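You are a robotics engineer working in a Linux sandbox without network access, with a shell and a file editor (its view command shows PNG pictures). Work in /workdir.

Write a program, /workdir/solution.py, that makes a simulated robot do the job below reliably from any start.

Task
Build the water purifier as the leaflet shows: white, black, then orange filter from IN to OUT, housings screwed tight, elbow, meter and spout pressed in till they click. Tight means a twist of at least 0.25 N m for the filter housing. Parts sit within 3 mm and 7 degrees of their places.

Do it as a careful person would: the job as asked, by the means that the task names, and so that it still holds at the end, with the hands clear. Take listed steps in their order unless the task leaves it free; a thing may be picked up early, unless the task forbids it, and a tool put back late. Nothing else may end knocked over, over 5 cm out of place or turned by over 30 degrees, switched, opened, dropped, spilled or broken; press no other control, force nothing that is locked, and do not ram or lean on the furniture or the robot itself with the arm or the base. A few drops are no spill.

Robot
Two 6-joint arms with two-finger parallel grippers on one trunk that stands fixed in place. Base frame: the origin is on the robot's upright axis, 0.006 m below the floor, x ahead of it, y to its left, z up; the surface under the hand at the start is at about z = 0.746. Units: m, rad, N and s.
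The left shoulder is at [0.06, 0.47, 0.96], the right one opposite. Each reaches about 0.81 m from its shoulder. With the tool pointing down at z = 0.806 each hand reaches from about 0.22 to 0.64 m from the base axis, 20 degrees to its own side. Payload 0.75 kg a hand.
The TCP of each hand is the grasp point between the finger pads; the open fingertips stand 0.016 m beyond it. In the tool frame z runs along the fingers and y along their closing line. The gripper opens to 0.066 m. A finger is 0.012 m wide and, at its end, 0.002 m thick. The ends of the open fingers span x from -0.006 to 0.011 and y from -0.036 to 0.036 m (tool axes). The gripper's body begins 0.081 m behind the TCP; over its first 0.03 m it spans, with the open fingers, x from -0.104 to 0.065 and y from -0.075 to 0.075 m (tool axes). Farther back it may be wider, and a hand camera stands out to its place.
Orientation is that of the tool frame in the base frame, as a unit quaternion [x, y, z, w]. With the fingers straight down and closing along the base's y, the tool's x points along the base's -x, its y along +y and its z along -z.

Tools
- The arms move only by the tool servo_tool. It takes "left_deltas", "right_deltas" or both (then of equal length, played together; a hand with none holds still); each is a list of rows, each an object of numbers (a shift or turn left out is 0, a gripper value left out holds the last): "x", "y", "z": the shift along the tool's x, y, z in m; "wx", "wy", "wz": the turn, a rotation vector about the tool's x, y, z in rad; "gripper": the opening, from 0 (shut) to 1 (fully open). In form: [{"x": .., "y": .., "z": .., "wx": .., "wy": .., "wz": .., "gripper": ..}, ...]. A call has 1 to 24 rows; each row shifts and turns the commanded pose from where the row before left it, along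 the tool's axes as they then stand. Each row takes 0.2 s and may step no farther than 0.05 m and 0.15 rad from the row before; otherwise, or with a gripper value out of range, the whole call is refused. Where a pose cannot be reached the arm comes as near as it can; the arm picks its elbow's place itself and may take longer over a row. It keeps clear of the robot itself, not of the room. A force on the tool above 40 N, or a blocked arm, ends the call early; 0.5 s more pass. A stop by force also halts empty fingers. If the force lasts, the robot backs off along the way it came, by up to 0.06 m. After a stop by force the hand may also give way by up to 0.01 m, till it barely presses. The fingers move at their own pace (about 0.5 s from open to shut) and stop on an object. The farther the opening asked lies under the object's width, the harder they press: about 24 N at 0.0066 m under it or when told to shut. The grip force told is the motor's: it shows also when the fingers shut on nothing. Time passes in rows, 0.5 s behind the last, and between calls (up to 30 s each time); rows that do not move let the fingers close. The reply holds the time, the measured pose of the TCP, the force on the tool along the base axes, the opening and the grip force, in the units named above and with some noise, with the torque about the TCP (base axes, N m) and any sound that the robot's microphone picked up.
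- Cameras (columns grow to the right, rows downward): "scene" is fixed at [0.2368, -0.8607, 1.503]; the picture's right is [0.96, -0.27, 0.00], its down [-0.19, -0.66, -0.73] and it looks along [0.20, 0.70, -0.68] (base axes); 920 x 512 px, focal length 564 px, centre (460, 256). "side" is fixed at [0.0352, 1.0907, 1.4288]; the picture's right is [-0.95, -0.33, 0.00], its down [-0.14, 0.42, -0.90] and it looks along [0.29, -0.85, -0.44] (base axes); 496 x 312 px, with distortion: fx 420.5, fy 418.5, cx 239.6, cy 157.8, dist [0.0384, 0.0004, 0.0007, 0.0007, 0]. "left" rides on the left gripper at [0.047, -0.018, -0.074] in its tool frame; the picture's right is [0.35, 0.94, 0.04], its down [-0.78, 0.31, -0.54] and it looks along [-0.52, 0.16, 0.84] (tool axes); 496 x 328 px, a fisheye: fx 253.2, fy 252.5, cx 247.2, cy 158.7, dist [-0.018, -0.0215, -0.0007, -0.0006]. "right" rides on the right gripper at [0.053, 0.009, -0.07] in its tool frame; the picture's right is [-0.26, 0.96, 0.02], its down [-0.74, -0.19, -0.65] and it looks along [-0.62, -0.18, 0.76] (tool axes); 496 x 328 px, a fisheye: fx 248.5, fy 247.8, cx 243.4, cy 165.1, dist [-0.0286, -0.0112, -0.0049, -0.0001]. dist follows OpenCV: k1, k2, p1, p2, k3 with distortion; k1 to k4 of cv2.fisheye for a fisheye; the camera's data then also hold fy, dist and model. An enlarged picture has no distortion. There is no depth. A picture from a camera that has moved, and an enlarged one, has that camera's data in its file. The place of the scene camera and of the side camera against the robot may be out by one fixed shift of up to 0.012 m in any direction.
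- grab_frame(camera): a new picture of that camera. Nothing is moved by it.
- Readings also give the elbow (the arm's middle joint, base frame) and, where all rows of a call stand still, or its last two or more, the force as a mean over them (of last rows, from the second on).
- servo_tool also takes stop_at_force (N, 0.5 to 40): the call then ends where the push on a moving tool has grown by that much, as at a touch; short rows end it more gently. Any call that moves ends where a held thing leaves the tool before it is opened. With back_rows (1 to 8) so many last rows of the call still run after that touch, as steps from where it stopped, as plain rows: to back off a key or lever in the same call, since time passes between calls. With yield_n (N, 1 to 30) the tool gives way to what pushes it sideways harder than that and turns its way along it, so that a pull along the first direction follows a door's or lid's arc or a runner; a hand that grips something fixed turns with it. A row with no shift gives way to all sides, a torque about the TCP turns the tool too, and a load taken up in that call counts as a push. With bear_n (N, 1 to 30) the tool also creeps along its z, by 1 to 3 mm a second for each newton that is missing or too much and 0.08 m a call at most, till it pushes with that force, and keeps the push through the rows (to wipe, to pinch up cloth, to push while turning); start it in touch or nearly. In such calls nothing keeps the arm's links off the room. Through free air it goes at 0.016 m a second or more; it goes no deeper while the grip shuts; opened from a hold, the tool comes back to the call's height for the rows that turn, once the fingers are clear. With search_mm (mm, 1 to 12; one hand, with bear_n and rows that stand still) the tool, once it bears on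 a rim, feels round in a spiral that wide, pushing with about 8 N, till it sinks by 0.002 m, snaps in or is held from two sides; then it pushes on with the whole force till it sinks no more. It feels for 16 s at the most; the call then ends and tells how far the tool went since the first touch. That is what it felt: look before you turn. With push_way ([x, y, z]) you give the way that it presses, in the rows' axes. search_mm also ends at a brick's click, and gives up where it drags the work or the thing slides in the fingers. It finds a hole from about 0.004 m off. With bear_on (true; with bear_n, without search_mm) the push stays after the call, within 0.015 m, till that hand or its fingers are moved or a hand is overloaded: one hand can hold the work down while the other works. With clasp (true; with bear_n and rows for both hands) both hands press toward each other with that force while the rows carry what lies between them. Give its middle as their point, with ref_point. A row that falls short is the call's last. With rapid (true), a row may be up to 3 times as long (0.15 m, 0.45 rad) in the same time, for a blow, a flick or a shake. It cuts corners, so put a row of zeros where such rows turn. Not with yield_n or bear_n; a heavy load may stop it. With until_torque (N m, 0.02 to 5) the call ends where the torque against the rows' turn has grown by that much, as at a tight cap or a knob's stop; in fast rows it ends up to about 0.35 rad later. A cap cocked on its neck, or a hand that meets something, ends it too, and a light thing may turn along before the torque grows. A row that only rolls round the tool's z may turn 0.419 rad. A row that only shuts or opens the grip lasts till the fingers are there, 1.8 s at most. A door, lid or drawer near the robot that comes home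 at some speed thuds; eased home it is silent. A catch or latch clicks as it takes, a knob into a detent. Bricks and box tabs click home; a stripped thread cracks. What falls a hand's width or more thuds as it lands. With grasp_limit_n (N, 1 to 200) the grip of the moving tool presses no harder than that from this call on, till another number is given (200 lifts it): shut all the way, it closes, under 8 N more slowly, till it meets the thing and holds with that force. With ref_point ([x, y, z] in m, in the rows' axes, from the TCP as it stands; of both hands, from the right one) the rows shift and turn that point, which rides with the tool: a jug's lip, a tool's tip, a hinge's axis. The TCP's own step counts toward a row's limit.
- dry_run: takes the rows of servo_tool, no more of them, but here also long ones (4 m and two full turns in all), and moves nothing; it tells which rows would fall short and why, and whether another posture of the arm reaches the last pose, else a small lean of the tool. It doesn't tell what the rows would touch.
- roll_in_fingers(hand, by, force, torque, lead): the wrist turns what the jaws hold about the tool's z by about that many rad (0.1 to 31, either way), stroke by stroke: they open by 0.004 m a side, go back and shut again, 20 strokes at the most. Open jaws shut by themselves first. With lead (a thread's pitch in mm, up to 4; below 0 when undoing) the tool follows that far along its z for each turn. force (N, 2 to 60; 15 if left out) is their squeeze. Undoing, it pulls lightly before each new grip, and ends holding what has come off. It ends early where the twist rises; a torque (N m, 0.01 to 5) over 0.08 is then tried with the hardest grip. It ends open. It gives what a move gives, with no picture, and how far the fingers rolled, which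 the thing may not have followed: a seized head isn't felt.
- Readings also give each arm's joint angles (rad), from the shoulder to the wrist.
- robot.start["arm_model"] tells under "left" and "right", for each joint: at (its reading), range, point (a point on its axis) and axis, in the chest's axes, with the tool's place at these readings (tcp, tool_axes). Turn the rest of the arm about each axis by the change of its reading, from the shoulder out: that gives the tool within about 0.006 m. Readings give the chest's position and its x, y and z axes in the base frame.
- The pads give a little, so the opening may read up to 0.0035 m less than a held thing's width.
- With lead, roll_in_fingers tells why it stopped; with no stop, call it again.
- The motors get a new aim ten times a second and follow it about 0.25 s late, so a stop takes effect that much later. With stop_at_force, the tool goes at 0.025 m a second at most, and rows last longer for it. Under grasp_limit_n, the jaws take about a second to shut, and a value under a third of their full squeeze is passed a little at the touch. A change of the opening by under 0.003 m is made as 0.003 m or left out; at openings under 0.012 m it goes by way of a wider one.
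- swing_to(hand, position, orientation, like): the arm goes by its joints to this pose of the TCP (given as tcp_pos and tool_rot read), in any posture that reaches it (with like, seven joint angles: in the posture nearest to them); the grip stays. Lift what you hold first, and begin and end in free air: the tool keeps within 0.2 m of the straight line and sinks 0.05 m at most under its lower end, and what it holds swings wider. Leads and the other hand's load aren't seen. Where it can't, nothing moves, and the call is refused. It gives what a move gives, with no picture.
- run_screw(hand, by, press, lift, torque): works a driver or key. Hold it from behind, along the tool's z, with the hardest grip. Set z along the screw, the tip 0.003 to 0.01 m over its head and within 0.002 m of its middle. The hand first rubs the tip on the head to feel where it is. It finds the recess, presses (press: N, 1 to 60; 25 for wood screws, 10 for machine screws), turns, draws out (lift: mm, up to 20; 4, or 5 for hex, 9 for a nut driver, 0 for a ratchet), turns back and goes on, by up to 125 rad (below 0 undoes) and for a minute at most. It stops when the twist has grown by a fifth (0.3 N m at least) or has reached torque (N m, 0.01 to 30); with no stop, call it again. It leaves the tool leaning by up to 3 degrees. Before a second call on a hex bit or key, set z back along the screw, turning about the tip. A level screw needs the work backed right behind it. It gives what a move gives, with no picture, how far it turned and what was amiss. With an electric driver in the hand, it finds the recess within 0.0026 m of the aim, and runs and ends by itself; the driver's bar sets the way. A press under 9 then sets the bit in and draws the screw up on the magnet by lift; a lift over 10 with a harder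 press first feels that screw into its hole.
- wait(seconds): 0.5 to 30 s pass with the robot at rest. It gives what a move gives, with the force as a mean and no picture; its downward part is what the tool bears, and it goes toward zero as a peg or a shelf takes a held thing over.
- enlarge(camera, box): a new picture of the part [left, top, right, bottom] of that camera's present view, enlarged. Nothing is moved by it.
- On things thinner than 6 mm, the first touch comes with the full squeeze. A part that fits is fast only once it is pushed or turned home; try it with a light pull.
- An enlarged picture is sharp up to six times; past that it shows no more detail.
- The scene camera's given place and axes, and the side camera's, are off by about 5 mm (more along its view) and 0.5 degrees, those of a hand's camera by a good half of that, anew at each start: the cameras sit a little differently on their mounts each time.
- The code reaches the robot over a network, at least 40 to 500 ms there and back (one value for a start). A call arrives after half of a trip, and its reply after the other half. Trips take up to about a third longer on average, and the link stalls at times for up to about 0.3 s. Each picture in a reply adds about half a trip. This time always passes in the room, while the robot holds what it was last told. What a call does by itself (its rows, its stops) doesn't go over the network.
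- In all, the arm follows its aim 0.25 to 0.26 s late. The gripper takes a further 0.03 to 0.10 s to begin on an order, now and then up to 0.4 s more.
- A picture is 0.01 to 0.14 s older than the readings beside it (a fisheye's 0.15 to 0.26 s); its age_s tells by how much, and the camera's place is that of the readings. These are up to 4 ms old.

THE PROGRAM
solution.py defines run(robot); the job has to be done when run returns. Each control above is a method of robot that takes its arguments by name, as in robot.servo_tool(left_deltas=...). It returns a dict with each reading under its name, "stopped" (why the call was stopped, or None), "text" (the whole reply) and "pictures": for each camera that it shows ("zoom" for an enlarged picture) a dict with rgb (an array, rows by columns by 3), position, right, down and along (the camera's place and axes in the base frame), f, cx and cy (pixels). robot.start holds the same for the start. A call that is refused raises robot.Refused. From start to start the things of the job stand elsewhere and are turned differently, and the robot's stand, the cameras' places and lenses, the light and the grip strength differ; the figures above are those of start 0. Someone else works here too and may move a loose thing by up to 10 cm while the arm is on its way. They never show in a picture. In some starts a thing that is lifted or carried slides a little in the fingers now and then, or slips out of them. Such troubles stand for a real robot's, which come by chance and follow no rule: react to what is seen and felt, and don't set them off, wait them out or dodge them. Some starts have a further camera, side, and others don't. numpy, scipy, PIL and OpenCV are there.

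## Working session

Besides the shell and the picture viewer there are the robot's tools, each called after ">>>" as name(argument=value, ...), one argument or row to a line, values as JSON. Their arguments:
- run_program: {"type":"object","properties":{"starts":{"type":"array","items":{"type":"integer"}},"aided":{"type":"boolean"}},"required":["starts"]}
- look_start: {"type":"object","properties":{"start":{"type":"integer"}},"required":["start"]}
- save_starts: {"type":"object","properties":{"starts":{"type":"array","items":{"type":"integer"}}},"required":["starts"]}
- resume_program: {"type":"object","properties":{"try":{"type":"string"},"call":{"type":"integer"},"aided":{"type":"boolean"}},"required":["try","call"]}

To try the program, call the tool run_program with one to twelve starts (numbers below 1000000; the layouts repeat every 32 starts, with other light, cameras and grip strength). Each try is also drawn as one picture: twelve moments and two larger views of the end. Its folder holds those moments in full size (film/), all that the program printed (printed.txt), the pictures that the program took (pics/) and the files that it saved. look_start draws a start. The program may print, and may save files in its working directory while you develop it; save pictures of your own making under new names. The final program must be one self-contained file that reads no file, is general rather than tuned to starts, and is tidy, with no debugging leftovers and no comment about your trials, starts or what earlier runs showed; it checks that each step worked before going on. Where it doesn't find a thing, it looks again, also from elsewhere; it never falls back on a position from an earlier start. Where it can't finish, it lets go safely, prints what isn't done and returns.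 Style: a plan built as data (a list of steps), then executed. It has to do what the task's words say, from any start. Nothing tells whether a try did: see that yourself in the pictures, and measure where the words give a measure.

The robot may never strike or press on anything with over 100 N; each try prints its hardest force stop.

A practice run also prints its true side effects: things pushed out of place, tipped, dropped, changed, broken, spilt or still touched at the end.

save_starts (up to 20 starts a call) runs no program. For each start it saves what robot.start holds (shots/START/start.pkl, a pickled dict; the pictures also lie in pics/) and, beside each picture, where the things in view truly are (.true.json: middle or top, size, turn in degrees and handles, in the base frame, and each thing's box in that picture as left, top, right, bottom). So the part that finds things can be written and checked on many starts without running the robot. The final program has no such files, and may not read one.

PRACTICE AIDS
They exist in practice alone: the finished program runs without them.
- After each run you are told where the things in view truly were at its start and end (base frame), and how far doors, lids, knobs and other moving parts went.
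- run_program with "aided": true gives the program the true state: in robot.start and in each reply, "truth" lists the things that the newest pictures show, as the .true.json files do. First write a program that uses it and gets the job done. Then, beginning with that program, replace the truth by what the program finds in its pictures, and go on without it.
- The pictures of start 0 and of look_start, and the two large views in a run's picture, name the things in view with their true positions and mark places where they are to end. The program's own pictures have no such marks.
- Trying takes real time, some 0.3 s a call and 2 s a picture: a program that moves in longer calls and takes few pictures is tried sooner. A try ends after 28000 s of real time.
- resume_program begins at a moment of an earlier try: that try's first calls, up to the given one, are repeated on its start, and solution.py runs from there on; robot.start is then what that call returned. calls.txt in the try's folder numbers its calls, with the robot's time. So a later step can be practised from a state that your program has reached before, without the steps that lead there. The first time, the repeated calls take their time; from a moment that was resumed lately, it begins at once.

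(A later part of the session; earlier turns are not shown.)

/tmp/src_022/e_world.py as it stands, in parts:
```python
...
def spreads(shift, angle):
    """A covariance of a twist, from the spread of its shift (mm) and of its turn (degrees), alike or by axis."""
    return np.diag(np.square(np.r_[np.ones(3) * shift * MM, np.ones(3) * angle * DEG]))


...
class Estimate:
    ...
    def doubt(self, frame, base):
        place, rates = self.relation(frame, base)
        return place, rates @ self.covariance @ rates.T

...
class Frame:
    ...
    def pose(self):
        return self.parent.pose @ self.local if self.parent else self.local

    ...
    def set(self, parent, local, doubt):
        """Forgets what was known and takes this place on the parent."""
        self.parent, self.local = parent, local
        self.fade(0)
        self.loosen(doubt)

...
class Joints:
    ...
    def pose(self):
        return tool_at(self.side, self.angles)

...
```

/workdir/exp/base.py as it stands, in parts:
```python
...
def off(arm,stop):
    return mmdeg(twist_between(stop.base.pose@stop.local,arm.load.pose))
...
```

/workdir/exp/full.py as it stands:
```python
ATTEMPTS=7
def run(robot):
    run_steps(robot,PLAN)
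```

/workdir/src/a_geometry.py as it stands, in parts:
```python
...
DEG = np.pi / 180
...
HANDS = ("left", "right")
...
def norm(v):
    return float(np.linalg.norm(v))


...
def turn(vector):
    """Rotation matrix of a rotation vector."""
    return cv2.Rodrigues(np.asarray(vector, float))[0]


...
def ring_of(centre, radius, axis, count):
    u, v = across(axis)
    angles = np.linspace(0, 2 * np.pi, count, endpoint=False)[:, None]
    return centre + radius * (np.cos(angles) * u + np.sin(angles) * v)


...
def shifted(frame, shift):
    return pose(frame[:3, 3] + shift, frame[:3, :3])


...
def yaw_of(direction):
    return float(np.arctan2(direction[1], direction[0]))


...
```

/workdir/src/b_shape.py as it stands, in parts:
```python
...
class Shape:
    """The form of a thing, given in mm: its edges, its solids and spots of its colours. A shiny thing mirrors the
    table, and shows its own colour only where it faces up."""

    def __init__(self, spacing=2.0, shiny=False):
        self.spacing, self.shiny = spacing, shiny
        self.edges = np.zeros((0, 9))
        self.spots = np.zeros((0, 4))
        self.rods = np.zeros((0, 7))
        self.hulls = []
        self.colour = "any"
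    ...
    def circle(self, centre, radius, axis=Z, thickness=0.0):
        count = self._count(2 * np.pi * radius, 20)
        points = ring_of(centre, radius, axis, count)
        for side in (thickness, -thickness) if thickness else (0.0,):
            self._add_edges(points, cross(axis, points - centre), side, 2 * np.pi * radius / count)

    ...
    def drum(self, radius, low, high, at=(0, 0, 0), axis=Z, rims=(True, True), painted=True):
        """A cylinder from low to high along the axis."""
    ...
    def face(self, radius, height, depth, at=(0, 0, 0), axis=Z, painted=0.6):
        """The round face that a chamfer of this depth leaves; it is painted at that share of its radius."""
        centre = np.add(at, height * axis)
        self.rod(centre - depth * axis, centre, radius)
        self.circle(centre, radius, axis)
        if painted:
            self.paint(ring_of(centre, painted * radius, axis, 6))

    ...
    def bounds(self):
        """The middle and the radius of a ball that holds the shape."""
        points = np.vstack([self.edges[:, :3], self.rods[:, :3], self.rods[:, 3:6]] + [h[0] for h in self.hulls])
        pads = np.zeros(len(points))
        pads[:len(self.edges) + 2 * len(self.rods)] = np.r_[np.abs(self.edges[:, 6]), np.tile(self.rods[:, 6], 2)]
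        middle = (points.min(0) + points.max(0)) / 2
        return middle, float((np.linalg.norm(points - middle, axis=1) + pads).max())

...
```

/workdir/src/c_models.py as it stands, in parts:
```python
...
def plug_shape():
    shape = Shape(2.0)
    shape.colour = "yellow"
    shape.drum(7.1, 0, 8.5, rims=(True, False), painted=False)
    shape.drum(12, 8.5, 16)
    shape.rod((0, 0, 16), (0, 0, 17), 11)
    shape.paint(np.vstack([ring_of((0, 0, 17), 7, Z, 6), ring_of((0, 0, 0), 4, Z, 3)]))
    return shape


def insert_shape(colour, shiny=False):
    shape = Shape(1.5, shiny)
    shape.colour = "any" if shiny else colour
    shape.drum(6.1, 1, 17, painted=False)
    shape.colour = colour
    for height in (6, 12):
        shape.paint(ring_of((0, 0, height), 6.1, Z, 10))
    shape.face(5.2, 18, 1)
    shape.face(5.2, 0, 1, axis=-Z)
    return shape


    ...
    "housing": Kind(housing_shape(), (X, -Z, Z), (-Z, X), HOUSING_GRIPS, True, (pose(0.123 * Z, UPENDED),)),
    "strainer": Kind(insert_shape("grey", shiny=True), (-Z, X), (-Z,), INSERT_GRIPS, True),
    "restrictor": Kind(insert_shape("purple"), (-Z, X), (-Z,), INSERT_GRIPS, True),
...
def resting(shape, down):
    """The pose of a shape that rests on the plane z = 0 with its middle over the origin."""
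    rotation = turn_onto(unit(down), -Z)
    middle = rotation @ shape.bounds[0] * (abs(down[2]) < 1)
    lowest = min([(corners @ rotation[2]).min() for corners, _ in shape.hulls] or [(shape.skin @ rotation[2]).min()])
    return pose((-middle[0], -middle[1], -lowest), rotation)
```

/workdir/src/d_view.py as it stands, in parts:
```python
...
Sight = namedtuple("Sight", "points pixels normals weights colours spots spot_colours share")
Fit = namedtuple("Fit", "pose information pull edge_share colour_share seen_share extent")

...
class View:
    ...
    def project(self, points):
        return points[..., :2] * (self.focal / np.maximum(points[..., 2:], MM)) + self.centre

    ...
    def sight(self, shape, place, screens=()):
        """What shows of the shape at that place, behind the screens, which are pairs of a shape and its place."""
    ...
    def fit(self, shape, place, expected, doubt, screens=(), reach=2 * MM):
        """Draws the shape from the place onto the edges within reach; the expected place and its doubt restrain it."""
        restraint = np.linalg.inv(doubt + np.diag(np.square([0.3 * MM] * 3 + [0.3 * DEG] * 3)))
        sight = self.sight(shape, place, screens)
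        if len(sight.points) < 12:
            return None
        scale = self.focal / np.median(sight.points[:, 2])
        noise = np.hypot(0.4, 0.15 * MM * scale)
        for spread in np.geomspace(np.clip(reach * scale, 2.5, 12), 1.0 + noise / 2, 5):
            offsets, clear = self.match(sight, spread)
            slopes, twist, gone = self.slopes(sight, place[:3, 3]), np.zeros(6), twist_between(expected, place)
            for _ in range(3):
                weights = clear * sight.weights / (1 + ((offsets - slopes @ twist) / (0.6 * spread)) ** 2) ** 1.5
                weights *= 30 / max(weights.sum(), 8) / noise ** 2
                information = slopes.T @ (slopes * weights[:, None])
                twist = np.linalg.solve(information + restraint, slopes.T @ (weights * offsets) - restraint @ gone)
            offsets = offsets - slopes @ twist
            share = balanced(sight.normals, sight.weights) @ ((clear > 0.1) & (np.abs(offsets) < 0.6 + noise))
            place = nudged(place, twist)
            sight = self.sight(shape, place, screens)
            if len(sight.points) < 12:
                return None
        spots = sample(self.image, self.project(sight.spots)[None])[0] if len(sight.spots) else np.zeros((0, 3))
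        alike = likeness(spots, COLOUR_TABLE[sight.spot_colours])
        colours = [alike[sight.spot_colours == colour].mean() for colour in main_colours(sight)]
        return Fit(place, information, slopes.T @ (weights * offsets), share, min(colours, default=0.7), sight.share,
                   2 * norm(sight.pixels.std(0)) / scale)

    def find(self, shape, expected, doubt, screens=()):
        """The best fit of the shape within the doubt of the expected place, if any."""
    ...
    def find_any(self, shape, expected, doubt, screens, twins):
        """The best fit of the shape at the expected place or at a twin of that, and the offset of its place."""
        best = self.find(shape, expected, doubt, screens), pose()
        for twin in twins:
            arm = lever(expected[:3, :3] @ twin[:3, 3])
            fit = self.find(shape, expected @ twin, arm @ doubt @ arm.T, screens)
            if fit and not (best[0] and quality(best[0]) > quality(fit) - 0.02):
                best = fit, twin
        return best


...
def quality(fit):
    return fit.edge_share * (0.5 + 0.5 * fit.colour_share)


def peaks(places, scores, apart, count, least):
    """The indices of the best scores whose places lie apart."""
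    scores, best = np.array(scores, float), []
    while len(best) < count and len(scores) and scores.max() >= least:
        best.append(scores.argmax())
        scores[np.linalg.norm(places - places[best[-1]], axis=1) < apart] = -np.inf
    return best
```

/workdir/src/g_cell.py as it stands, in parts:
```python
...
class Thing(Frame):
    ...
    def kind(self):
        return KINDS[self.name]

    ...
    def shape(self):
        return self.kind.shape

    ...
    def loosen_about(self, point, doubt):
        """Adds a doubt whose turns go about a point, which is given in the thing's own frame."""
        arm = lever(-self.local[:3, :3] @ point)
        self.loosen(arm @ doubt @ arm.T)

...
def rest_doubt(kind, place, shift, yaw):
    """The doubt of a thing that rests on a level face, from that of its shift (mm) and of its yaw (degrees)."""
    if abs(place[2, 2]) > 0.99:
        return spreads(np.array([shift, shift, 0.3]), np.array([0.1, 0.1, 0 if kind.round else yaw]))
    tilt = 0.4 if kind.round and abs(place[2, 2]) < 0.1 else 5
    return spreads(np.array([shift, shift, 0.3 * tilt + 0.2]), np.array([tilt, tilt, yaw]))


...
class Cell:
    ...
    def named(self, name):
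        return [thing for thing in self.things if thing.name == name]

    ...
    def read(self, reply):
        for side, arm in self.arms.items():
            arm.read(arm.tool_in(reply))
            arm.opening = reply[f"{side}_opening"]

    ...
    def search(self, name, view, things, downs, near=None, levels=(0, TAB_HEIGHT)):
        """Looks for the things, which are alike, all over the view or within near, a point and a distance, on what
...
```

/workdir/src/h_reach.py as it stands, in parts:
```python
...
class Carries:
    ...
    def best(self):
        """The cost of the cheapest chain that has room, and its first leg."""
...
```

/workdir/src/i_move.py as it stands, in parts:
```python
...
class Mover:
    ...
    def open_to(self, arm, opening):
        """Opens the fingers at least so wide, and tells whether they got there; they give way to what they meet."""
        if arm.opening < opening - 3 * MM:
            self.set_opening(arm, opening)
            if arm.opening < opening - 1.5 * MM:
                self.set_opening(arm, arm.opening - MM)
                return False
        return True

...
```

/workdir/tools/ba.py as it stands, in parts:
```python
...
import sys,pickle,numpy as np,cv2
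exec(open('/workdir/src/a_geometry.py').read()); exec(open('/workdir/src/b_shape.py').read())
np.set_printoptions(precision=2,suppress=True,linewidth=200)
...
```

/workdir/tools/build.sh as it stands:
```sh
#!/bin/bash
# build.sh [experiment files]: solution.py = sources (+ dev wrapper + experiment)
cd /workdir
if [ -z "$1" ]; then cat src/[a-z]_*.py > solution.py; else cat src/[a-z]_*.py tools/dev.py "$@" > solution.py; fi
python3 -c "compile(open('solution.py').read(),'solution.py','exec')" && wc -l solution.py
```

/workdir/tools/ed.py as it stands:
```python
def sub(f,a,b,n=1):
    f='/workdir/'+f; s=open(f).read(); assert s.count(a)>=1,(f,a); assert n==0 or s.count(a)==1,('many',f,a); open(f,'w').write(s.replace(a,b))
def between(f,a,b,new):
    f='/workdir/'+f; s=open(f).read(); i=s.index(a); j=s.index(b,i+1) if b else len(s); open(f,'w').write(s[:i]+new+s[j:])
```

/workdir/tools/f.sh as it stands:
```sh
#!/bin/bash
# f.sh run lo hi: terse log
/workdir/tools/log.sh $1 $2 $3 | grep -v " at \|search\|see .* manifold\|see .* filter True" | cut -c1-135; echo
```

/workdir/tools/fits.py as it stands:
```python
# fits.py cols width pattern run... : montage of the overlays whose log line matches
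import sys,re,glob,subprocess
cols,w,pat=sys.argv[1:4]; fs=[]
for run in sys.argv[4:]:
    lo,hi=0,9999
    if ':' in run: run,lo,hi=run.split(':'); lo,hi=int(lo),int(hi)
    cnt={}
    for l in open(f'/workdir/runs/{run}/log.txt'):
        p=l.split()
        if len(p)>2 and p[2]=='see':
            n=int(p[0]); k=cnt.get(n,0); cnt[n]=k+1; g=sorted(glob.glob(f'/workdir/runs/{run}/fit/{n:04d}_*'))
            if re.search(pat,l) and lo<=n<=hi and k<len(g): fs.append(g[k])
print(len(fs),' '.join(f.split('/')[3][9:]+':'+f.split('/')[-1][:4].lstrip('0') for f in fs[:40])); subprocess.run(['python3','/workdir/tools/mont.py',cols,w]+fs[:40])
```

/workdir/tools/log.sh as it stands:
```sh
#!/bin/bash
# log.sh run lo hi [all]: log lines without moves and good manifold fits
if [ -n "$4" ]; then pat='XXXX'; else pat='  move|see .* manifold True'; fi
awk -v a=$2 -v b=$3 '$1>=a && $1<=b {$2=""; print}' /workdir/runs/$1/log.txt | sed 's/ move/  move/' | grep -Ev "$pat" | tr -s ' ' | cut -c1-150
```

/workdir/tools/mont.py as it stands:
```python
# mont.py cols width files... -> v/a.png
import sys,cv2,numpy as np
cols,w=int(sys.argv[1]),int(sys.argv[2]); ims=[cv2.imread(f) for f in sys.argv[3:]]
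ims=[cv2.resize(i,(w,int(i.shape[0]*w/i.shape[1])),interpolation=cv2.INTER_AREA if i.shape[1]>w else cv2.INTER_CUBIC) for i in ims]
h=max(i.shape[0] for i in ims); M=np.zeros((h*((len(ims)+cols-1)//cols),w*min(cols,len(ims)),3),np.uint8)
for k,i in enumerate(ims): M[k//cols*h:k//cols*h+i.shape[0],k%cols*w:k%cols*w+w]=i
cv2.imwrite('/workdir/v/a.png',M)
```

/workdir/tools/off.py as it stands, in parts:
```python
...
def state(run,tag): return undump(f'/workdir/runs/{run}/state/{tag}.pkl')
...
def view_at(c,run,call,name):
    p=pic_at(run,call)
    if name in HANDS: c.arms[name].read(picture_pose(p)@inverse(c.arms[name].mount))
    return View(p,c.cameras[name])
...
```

```bash
cd /workdir && sed -i 's/if arm.opening < opening - 1.5 \* MM:/if arm.opening < opening - 2 * MM:/' src/i_move.py && tools/build.sh exp/full.py; grep -h "FAILMOVE" runs/037_start104/log.txt | cut -c1-200;  tools/log.sh 037_start104 760 775 all| grep -v "search\| at \|see .* manifold" | cut -c1-150; tools/f.sh 037_start100 405 760 | grep -v "see \|INHAND" | cut -c1-125 | head -60
```

```text
2856 solution.py
 772 1194.3   FAILMOVE right 1 [ 5.1 -4.6  3.  -0.1  0.1 -0.1] dq [-12.3  -6.4   1.6   3.6   4.9 -13.3] q [0.99, 0.82, 1.02, -0.15, 1.06, -2.55] F [-6.2, -9.7, 1.2]
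760 see right strainer True e0.97 c1.00 s1.00 [-0.1 -0.1 -0.8 -0.1 -0.1 -0. ]
761 move right 2 err [-2.3 0.2 -1.3 -0.1 0.3 -0. ] F [-11. 0.6 3.2] T [0.09, -0.25, 0.01] op 26.0
762 move right 1 err [ 0.4 0.4 2. 0.1 -0.3 0.1] F [-12.2 1.2 3.9] T [0.02, 0.24, -0.03] op 26.0
763 move right 1 err [ 0.6 0.9 0.6 0.1 -0.3 0.2] F [-12.1 2. 4.3] T [0.06, 0.23, -0.08] op 26.0
764 CLOSED strainer op 11.2 of 12.0 [-0.3 -1. -0.7 0.3 0.1 -0.1]
765 move right 1 err [ 0.3 0.4 -0.7 0.1 0.2 -0. ] F [ 4.3 -0.5 -6.6] T [0.11, -0.03, -0.04] op 11.2 push 0
766 move right 1 err [-0.5 0.7 -0.4 0.2 0. -0. ] F [13.5 -0.9 -5.6] T [-0.08, -0.2, 0.07] op 11.2 push 0
767 move right 2 err [ 0.6 -0.4 0.9 -0. 0. -0.1] F [ 7. -1. -6.4] T [-0.03, -0.03, 0.02] op 11.2
768 see right strainer True e0.99 c0.17 s0.67 [-0. 0.2 -1. -0.7 0.7 0.2]
768 INHAND strainer [-0.3 0.2 -0.3 -0.5 -0.3 -0.1]
768 LEG strainer 2.1 0.0s right held tilt 15>16 w12 from [ 619.2 -553.4 786.9] to [-78. 125. 31.] yaw 90 True
770 move right 27 err [ 2.4 -4.7 -17.7 -1.3 0.6 0.2] F [10.1 15. -1.8] T [-0.17, 0.23, -0.1] op 11.2
772 TROUBLE something held the right arm up
772 FAILMOVE right 1 [ 5.1 -4.6 3. -0.1 0.1 -0.1] dq [-12.3 -6.4 1.6 3.6 4.9 -13.3] q [0.99, 0.82, 1.02, -0.15, 1.06, -2.55] F [-6.2, -9.7, 1.2]
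772 LEG strainer 2.2 0.0s right held tilt 16>16 w12 from [419.5 12.5 835.2] to [-78. 125. 31.] yaw 60 True
773 move right 9 err [ 3.3 -0.2 14.5 1.3 -0.6 0.1] F [2.3 2.1 3.6] T [-0.15, 0.22, -0.03] op 11.2
774 move right 2 err [-0.3 1.4 0.2 0.1 -0.1 -0.1] F [-10. -16.5 0.2] T [0.26, -0.02, 0.06] op 11.2
412 CLOSED plug op 22.4 of 24.0 [-0.3 0.8 -0.5 -0.1 -0. -0.1]
416 LEG plug 2.1 0.0s right held tilt 15>15 w23 from [ 241.2 -233.7 778.8] to [ 0. 0. 86.5] yaw 30 True
418 STOPPED stopped in row 8 (right hand): the held thing left the tool; the commanded pose is now the measured one
418 SOUND thud
418 TROUBLE the plug slipped out of the fingers
418 FAILMOVE right 31 [ 1.4 0.6 1.9 -0.1 0. 0.1] dq [ -0.3 4. -13.3 -0.1 9.1 -5.1] q [0.63, 0.56, 1.24, -0.27, 1.36, -1.49] F
427 SEEN plug False None
433 SEEN plug False None
440 SEEN plug False None
441 LOCATED plug True [ 497.7 -220.7 878.3] [ 565.6 -416.4 745.6] [ 0. 0. -1.]
441 LEG plug 8.9 9.4s right tilt 40>50 w24 from [ 565.6 -416.4 745.6] to [ 501.4 -455.7 12. ] yaw -0 False
450 CLOSED plug op 22.5 of 24.0 [ 0.9 -0. -0.6 0.1 0.2 -0. ]
454 LEG plug 6.6 4.7s right held tilt 40>51 w24 from [ 563.1 -415.7 777.8] to [ 501.4 -455.7 12. ] yaw -0 False
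468 SEEN plug True [ -12.3 -348.2 -17.8 4.8 85.2 -4.8]
468 LEG plug 4.6 4.7s right tilt 50>40 w24 from [ 507.7 -469.8 749. ] to [ 361.4 -324.2 0. ] yaw -0 False
477 CLOSED plug op 22.4 of 24.0 [-1. -0.1 -0. -0. -0.1 -0. ]
481 LEG plug 4.3 2.4s right held tilt 50>40 w23 from [ 509.1 -472.1 780.6] to [ 361.4 -324.2 0. ] yaw 0 False
495 SEEN plug True [-142.5 -181.8 -13. -0. -0.1 -5. ]
495 LEG plug 8.8 9.6s right tilt 40>50 w24 from [ 363.3 -324. 745.4] to [ 501.4 -455.7 12. ] yaw 0 False
504 CLOSED plug op 22.4 of 24.0 [ 0.6 0.2 -1.7 -0.1 0.2 -0.2]
508 LEG plug 6.5 4.2s right held tilt 40>51 w23 from [ 363.8 -323.7 780. ] to [ 501.4 -455.7 12. ] yaw 0 False
522 SEEN plug True [ -17.1 -348.1 -17.8 4.5 85.5 -4.3]
522 LEG plug 4.6 4.9s right tilt 50>40 w24 from [ 502.8 -469.6 749.1] to [ 361.4 -324.2 0. ] yaw -80 False
531 CLOSED plug op 22.4 of 24.0 [-0.5 -0.2 -0.5 -0.3 0. -0.1]
535 LEG plug 4.3 2.4s right held tilt 50>40 w24 from [ 504.9 -470.6 782.1] to [ 361.4 -324.2 0. ] yaw 0 False
549 SEEN plug True [-140.4 -181.6 -13. -0. -0.1 -5.1]
549 LEG plug 8.7 9.7s right tilt 40>50 w24 from [ 365.1 -323.2 745.4] to [ 501.4 -455.7 12. ] yaw -180 False
555 TROUBLE the plug needs another hold
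558 LEG plug 2.3 1.5s right tilt 0>0 w24 from [ 364.3 -324.5 744.6] to [ 0. 0. 86.5] yaw 160 True
561 TROUBLE the plug needs another hold
561 LEG plug 9.4 9.8s right tilt 40>50 w24 from [ 365.3 -323.8 744.8] to [ 501.4 -455.7 12. ] yaw 0 False
570 CLOSED plug op 22.4 of 24.0 [ 1.1 0.8 -2.2 -0.1 0.1 -0.1]
574 LEG plug 6.6 4.3s right held tilt 40>51 w23 from [ 365.7 -321.8 779.4] to [ 501.4 -455.7 12. ] yaw 0 False
588 SEEN plug True [ -15.7 -349.2 -17.9 5. 85. -5. ]
588 LEG plug 4.6 4.9s right tilt 50>40 w24 from [ 504.2 -470.1 748.9] to [ 361.4 -324.2 0. ] yaw -60 False
597 CLOSED plug op 22.4 of 24.0 [-0.6 0.1 -0.1 -0. -0. -0.2]
601 LEG plug 4.3 2.3s right held tilt 50>40 w23 from [ 503.5 -471.8 780.9] to [ 361.4 -324.2 0. ] yaw 0 False
615 SEEN plug True [-146.1 -183.2 -13. -0. -0.1 -5.2]
615 LEG plug 8.7 9.4s right tilt 40>50 w24 from [ 359.5 -325. 745.4] to [ 501.4 -455.7 12. ] yaw 0 False
624 CLOSED plug op 22.4 of 24.0 [ 1.4 0.3 -1. 0. 0.2 -0.4]
628 LEG plug 6.6 4.3s right held tilt 40>51 w23 from [ 359.2 -323.9 779.2] to [ 501.4 -455.7 12. ] yaw 0 False
642 SEEN plug True [ -15.7 -349.8 -17.8 4.2 85.8 -4.1]
642 LEG plug 4.6 4.7s right tilt 50>40 w24 from [ 504.2 -470.3 749. ] to [ 361.4 -324.2 0. ] yaw -80 False
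651 CLOSED plug op 22.4 of 24.0 [-0.2 -0. -0.4 -0.1 0.1 0. ]
655 LEG plug 4.3 2.4s right held tilt 50>40 w23 from [ 505.5 -471.4 781.8] to [ 361.4 -324.2 0. ] yaw 0 False
669 SEEN plug True [-144.4 -184. -13. -0. -0.1 -5.2]
669 LEG plug 8.8 9.1s right tilt 40>50 w24 from [ 361.1 -325.3 745.5] to [ 501.4 -455.7 12. ] yaw 0 False
678 CLOSED plug op 22.4 of 24.0 [ 0.5 0.5 -2. -0. 0.1 -0.3]
682 LEG plug 6.6 4.3s right held tilt 40>51 w23 from [ 361.2 -324.8 779.3] to [ 501.4 -455.7 12. ] yaw 0 False
696 SEEN plug True [ -23.9 -348.7 -17.9 4.8 85.2 -4.7]
696 LEG plug 4.6 4.7s right tilt 50>40 w24 from [ 496.1 -469.5 749.1] to [ 361.4 -324.2 0. ] yaw -80 False
705 CLOSED plug op 22.4 of 24.0 [ 0.1 -0.3 -0.3 0.1 0.2 -0.1]
709 LEG plug 4.3 2.5s right held tilt 50>40 w23 from [ 498. -471.2 782.5] to [ 361.4 -324.2 0. ] yaw 0 False
723 SEEN plug True [-141. -185.9 -13.1 -0. -0.1 -5.3]
723 LEG plug 8.7 8.6s right tilt 40>50 w24 from [ 364.5 -326.5 745.6] to [ 501.4 -455.7 12. ] yaw 0 False
732 CLOSED plug op 22.4 of 24.0 [ 0.8 0.3 -1.9 -0.2 -0.1 -0.2]
736 LEG plug 6.5 4.1s right held tilt 40>51 w23 from [ 362.9 -326.6 780. ] to [ 501.4 -455.7 12. ] yaw 0 False
750 SEEN plug True [ -17.8 -351.3 -17.9 4.6 85.4 -4.4]
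750 TROUBLE the plug did not get home
750 LEG plug 4.6 4.8s right tilt 50>40 w24 from [ 502.3 -470.9 749.2] to [ 361.4 -324.2 0. ] yaw -80 False
```

```bash
cd /workdir && tools/log.sh 037_start100 441 565 all | grep "see .* plug" | cut -c1-90 | awk '{printf "%s %s %s %s %s | ",$1,$3,$5,$6,$7} END{print ""}'; python3 tools/fits.py 5 250 plug 037_start100:444:446 037_start100:454:454 037_start100:468:468 037_start100:481:481 037_start100:495:500 037_start100:555:561 2>&1 | tail -2
```

```text
444 right True e0.87 c0.79 | 446 right True e0.84 c0.59 | 454 right True e0.96 c0.60 | 458 right True e1.00 c0.02 | 468 right True TWIN e0.87 | 471 right True e0.86 c0.72 | 473 right True e1.00 c0.60 | 481 right True e1.00 c0.21 | 485 right True e0.85 c0.42 | 495 right True TWIN e0.90 | 498 right True e0.92 c0.76 | 500 right True e0.90 c0.64 | 508 right True e0.98 c0.60 | 512 right True e0.99 c0.02 | 522 right True TWIN e0.83 | 525 right True e0.86 c0.74 | 527 right True e0.99 c0.52 | 535 right True e0.97 c0.29 | 539 right True e0.97 c0.59 | 549 right True TWIN e0.90 | 553 right True e0.89 c0.91 | 555 right True TWIN e0.97 | 561 right True TWIN e0.83 | 564 right True e0.93 c0.75 | 
10 100:444 100:446 100:454 100:468 100:481 100:495 100:498 100:500 100:555 100:561
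```

View /workdir/v/a.png

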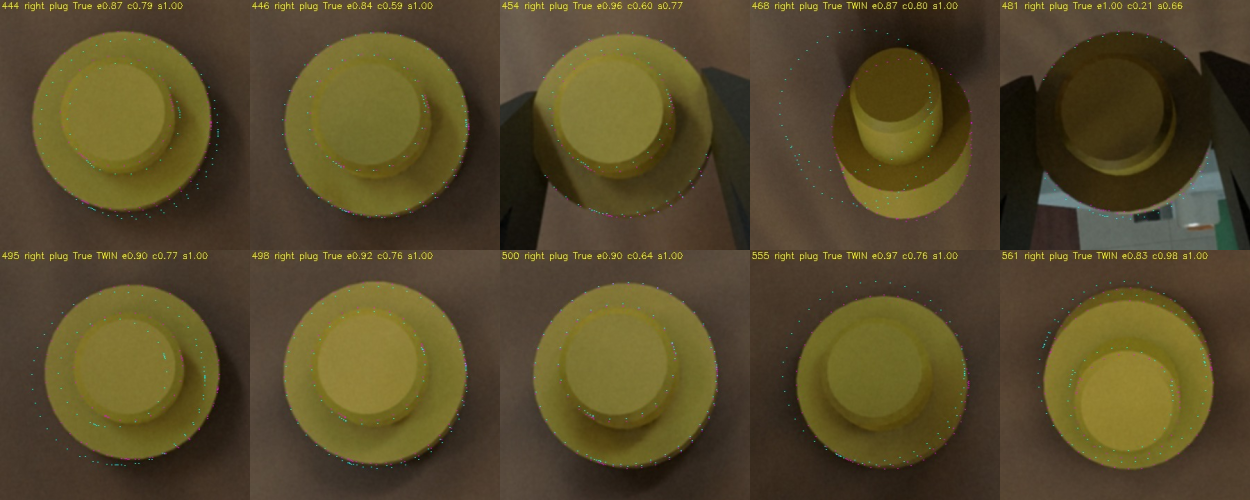

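```bash
cd /workdir && grep -n "extent" src/e_world.py src/g_cell.py; cat > /tmp/t2.py <<'EOF'
exec(open('/workdir/tools/off.py').read())
def test(run,tag,lo,hi):
    w=state(run,tag); c=w.cell; out=[]
    for l in open(f'/workdir/runs/{run}/log.txt'):
        x=l.split()
        if len(x)>5 and x[2]=='see' and x[4]=='plug' and x[3] in HANDS and 's1.00' in x and lo<=int(x[0])<=hi:
            n,name=int(x[0]),x[3]
            for a in c.arms.values(): a.opening=.038
            for t in c.named('plug'): t.set(None,pose(),spreads(0,0)); t.blanks=[]
            v=view_at(c,run,n,name); C=v.camera.pose; ray=C[:3,:3]@np.r_[(v.size/2-v.centre)/v.focal,1]
            p=C[:3,3]+ray*(c.table.pose[2,3]+.01-C[2,3])/ray[2]
            c.photo=lambda *a:v; c.estimate.take_fit=lambda *a:True
            c.search(name,v,[t],t.kind.downs,(p,.02),(0,0))
            out.append('%d:%s'%(n,'-' if not t.parent else 'up' if t.pose[2,2]>.9 else 'DOWN' if t.pose[2,2]<-.9 else 'side%d/%.1f'%(yaw_of(t.pose[:3,2])/DEG,t.pose[2,2])))
    print(run,*out)
test('037_start100','s11',442,700)
for n in (95,92,101,102,104,107): test(f'037_start{n}','s11',300,560)
EOF
python3 /tmp/t2.py 2>&1 | tail -8
cat > /tmp/e5.py <<'EOF'
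exec(open('/workdir/tools/ed.py').read())
sub('src/c_models.py','''    shape.drum(7.1, 0, 8.5, rims=(True, False), painted=False)
''','''    shape.face(6.1, 0, 1, axis=-Z)
    shape.drum(7.1, 1, 8.5, rims=(True, False), painted=False)
''')
sub('src/c_models.py','ring_of((0, 0, 0), 4, Z, 3)]))','ring_of((0, 0, 8.5), 9.5, Z, 4)]))')
sub('src/d_view.py','seen_share extent")','seen_share extent count")')
sub('src/d_view.py','2 * norm(sight.pixels.std(0)) / scale)\n','2 * norm(sight.pixels.std(0)) / scale, sight.weights.sum())\n')
sub('src/d_view.py','if fit and not (best[0] and quality(best[0]) > quality(fit) - 0.02):','if fit and (not best[0] or outdoes(fit, best[0])):')
sub('src/d_view.py','''def peaks(''','''def outdoes(fit, other):
    """Whether a fit is clearly better than another; it speaks for a fit if it explains many more edges."""
    more = np.log(fit.count / other.count)
    return quality(fit) + 0.6 * (more - np.clip(more, -0.2, 0.2)) > quality(other) + 0.02


def peaks(''')
EOF
python3 /tmp/e5.py; echo after; python3 /tmp/t2.py 2>&1 | tail -8
```

```text
src/e_world.py:123:        depth = np.r_[fit.pose[:3, 3] * (0.002 + 0.2 * MM / fit.extent), np.zeros(3)]
037_start100 444:DOWN 446:DOWN 468:side84/0.0 471:side96/0.0 473:side96/0.0 495:DOWN 498:DOWN 500:DOWN 522:side96/0.0 525:side84/0.0 527:side96/0.0 549:DOWN 553:DOWN 555:DOWN 561:DOWN 564:DOWN 566:DOWN 588:side96/0.0 591:side84/0.0 593:side96/0.0 615:DOWN 618:DOWN 620:DOWN 642:side84/0.0 645:side84/0.0 647:side96/0.0 669:DOWN 672:DOWN 674:DOWN 696:side84/0.0 699:side84/0.0
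037_start95 303:up 305:up 345:up 347:up 451:up 453:up
037_start92 309:up 311:up 392:up 394:up 454:up 456:up
037_start101 308:up 310:up 346:up 348:up 386:up 388:up
037_start102 329:up 331:up 368:up 370:up
037_start104 317:up 319:up 359:up 361:up 401:up 403:up
037_start107 322:up 324:up 365:up 367:up 404:up 406:up
after
037_start100 444:DOWN 446:DOWN 468:side84/0.0 471:side96/0.0 473:- 495:DOWN 498:DOWN 500:DOWN 522:side96/0.0 525:side84/0.0 527:- 549:DOWN 553:DOWN 555:DOWN 561:DOWN 564:DOWN 566:DOWN 588:side96/0.0 591:side96/0.0 593:side-83/-0.0 615:DOWN 618:DOWN 620:DOWN 642:side84/0.0 645:side84/0.0 647:- 669:DOWN 672:DOWN 674:DOWN 696:side84/0.0 699:side84/0.0
037_start95 303:up 305:up 345:up 347:up 451:up 453:up
037_start92 309:up 311:up 392:up 394:up 454:up 456:up
037_start101 308:up 310:up 346:up 348:up 386:up 388:up
037_start102 329:up 331:up 368:up 370:up
037_start104 317:up 319:up 359:up 361:up 401:up 403:up
037_start107 322:up 324:up 365:up 367:up 404:up 406:up
```

```bash
cd /workdir && cat > /tmp/e6.py <<'EOF'
exec(open('/workdir/tools/ed.py').read())
sub('src/b_shape.py','''A shiny thing mirrors the
    table, and shows its own colour only where it faces up."""''','''A top-lit thing shows its
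    colour only where it faces up; elsewhere it mirrors the table or lies in its own shade."""''')
for f in ('b_shape','c_models','d_view'): sub(f'src/{f}.py','shiny','top_lit',0)
sub('src/c_models.py','''def insert_shape(colour, top_lit=False):
    shape = Shape(1.5, top_lit)
    shape.colour = "any" if top_lit else colour''','''def insert_shape(colour, shiny=False):
    shape = Shape(1.5, top_lit=shiny)
    shape.colour = "any" if shiny else colour''')
sub('src/c_models.py','"grey", top_lit=True','"grey", shiny=True')
sub('src/c_models.py','''    shape = Shape(2.0)
    shape.colour = "yellow"''','''    shape = Shape(2.0, top_lit=True)
    shape.colour = "yellow"''')
EOF
python3 /tmp/e6.py; python3 /tmp/t2.py 2>&1 | tail -8; cat > /tmp/t3.py <<'EOF'
exec(open('/workdir/tools/off.py').read())
# twin margins on the pictures of upright plugs (hand cameras) and of the upset one
def test(run,lo,hi):
    w=state(run,'s11'); c=w.cell; out=[]
    for l in open(f'/workdir/runs/{run}/log.txt'):
        x=l.split()
        if len(x)>5 and x[2]=='see' and x[4]=='plug' and x[3] in HANDS and 's1.00' in x and lo<=int(x[0])<=hi:
            n,name=int(x[0]),x[3]
            for a in c.arms.values(): a.opening=.038
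            for t in c.named('plug'): t.set(None,pose(),spreads(0,0)); t.blanks=[]
            v=view_at(c,run,n,name); C=v.camera.pose; ray=C[:3,:3]@np.r_[(v.size/2-v.centre)/v.focal,1]
            p=C[:3,3]+ray*(c.table.pose[2,3]+.01-C[2,3])/ray[2]
            c.photo=lambda *a:v; c.search(name,v,[t],t.kind.downs,(p,.02),(0,0))
            if not t.parent: continue
            t.loosen_about(t.shape.bounds[0],rest_doubt(t.kind,t.local,3,4)); e,d=c.estimate.doubt(t,v.camera)
            a=v.find(t.shape,e,d); b=v.find(t.shape,e@t.kind.twins[0],d); m=np.log(a.count/b.count)
            out.append('%d:%.2f'%(n,quality(a)-quality(b)+.6*(m-np.clip(m,-.2,.2))))
    print(run,*out)
test('037_start100',442,600)
for n in (95,92,101,102,104,107): test(f'037_start{n}',300,560)
EOF
python3 /tmp/t3.py 2>&1 | tail -8
```

```text
037_start100 444:DOWN 446:DOWN 468:side-96/-0.0 471:side84/0.0 473:side59/0.0 495:DOWN 498:DOWN 500:DOWN 522:side-83/-0.0 525:side84/0.0 527:- 549:DOWN 553:DOWN 555:DOWN 561:DOWN 564:DOWN 566:DOWN 588:side-96/-0.0 591:side-83/-0.0 593:- 615:DOWN 618:DOWN 620:DOWN 642:side-83/-0.0 645:side-96/-0.0 647:- 669:DOWN 672:DOWN 674:DOWN 696:side-83/-0.0 699:side84/0.0
037_start95 303:up 305:up 345:up 347:up 451:up 453:up
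037_start92 309:up 311:up 392:up 394:up 454:up 456:up
037_start101 308:up 310:up 346:up 348:up 386:up 388:up
037_start102 329:up 331:up 368:side59/0.5 370:up
037_start104 317:up 319:up 359:up 361:up 401:up 403:up
037_start107 322:up 324:up 365:up 367:up 404:up 406:up
037_start100 444:0.55 446:0.61 468:0.15 471:-0.15 473:-0.05 495:0.53 498:0.59 500:0.54 522:0.05 525:0.06 549:0.53 553:0.61 555:0.58 561:0.68 564:0.55 566:0.55 588:0.09 591:-0.04
037_start95 303:0.36 305:0.27 345:0.42 347:0.40 451:0.50 453:0.47
037_start92 309:0.21 311:0.38 392:0.41 394:0.59 454:0.56 456:0.70
037_start101 308:0.38 310:0.48 346:0.32 348:0.34 386:0.53 388:0.49
037_start102 329:0.33 331:0.56 368:-0.01 370:0.35
037_start104 317:0.37 319:0.33 359:0.32 361:0.31 401:0.29 403:0.23
037_start107 322:0.38 324:0.44 365:0.38 367:0.42 404:0.30 406:0.29
```

```bash
cd /workdir && sed -n 20,29p tools/dev.py | cut -c1-200; sed -n 93,94p tools/dev.py; cat > /tmp/t4.py <<'EOF'
exec(open('/workdir/tools/off.py').read())
run='037_start100'; w=state(run,'s11'); c=w.cell; ims=[]
for n in (468,471,473):
    name='right'
    for a in c.arms.values(): a.opening=.038
    for t in c.named('plug'): t.set(None,pose(),spreads(0,0)); t.blanks=[]
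    v=view_at(c,run,n,name)
    for yaw in (90,-90):
        R=pose(rotation=turn(yaw*DEG*Z))@resting(t.shape,X); 
        t.set(c.table,shifted(R,np.array([.5077,-.4698,0])),spreads(0,0)); t.loosen_about(t.shape.bounds[0],rest_doubt(t.kind,t.local,4,6))
        e,d=c.estimate.doubt(t,v.camera); a=v.find(t.shape,e,d); print(n,t.pose[:3,2],round(a.edge_share,2),round(a.colour_share,2),a.count)
        im=np.clip(v.image,0,255).astype(np.uint8).copy(); s=v.sight(t.shape,a.pose)
        for p in s.pixels: cv2.circle(im,tuple(int(round(k)) for k in p),1,(255,0,255),-1)
        for p in v.project(s.spots): cv2.circle(im,tuple(int(round(k)) for k in p),3,(0,255,255),-1)
        m=s.pixels.mean(0).astype(int); ims.append(cv2.resize(cv2.getRectSubPix(im,(300,300),tuple(map(float,m))),(210,210)))
cv2.imwrite('/workdir/v/a.png',np.hstack(ims)[...,::-1])
EOF
python3 /tmp/t4.py
```

```text
def overlay(v, shape, places, screens, text, size=360):
    ss = [v.sight(shape, p, screens) for p in places]; px = np.vstack([s.pixels for s in ss])
    if not len(px): return
    lo, hi = px.min(0), px.max(0); c = (lo + hi) / 2; r = (hi - lo).max() * .6 + 12; k = size / (2 * r); off = size / 2 - k * c
    im = cv2.warpAffine(v.image.clip(0, 255).astype(np.uint8), np.array([[k, 0, off[0]], [0, k, off[1]]]), (size, size), flags=cv2.INTER_CUBIC)
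    for s, col in zip(ss, ((0, 255, 255), (255, 0, 255))):
        for x, y in np.round(s.pixels * k + off).astype(int):
            if 0 <= x < size - 1 and 0 <= y < size: im[y, x:x + 2] = col
    cv2.putText(im, text, (2, 12), 0, .42, (255, 255, 0), 1); os.makedirs('fit', exist_ok=True); DEV.n += 1
    cv2.imwrite('fit/%04d_%03d.jpg' % (DEV.calls, DEV.n % 1000), im[..., ::-1], [cv2.IMWRITE_JPEG_QUALITY, 92])
def rel(c,t):
    p=inverse(c.manifold.pose)@t.pose; return np.r_[p[:3,3]/MM,np.arcsin(p[:2,2].clip(-1,1))/DEG,yaw_of(p[:3,0])/DEG]
468 [0. 1. 0.] 0.87 0.89 72.0
468 [ 0. -1.  0.] 0.84 0.87 109.0
471 [0. 1. 0.] 0.92 0.86 72.0
471 [ 0. -1.  0.] 0.81 0.86 109.0
473 [0. 1. 0.] 0.99 0.47 65.0
473 [ 0. -1.  0.] 0.97 0.47 115.0
```

View /workdir/v/a.png

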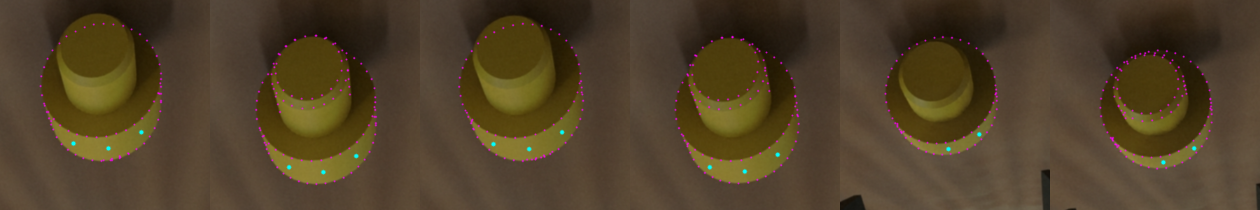

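```bash
cd /workdir && tools/build.sh exp/full.py
```

```text
2863 solution.py
```

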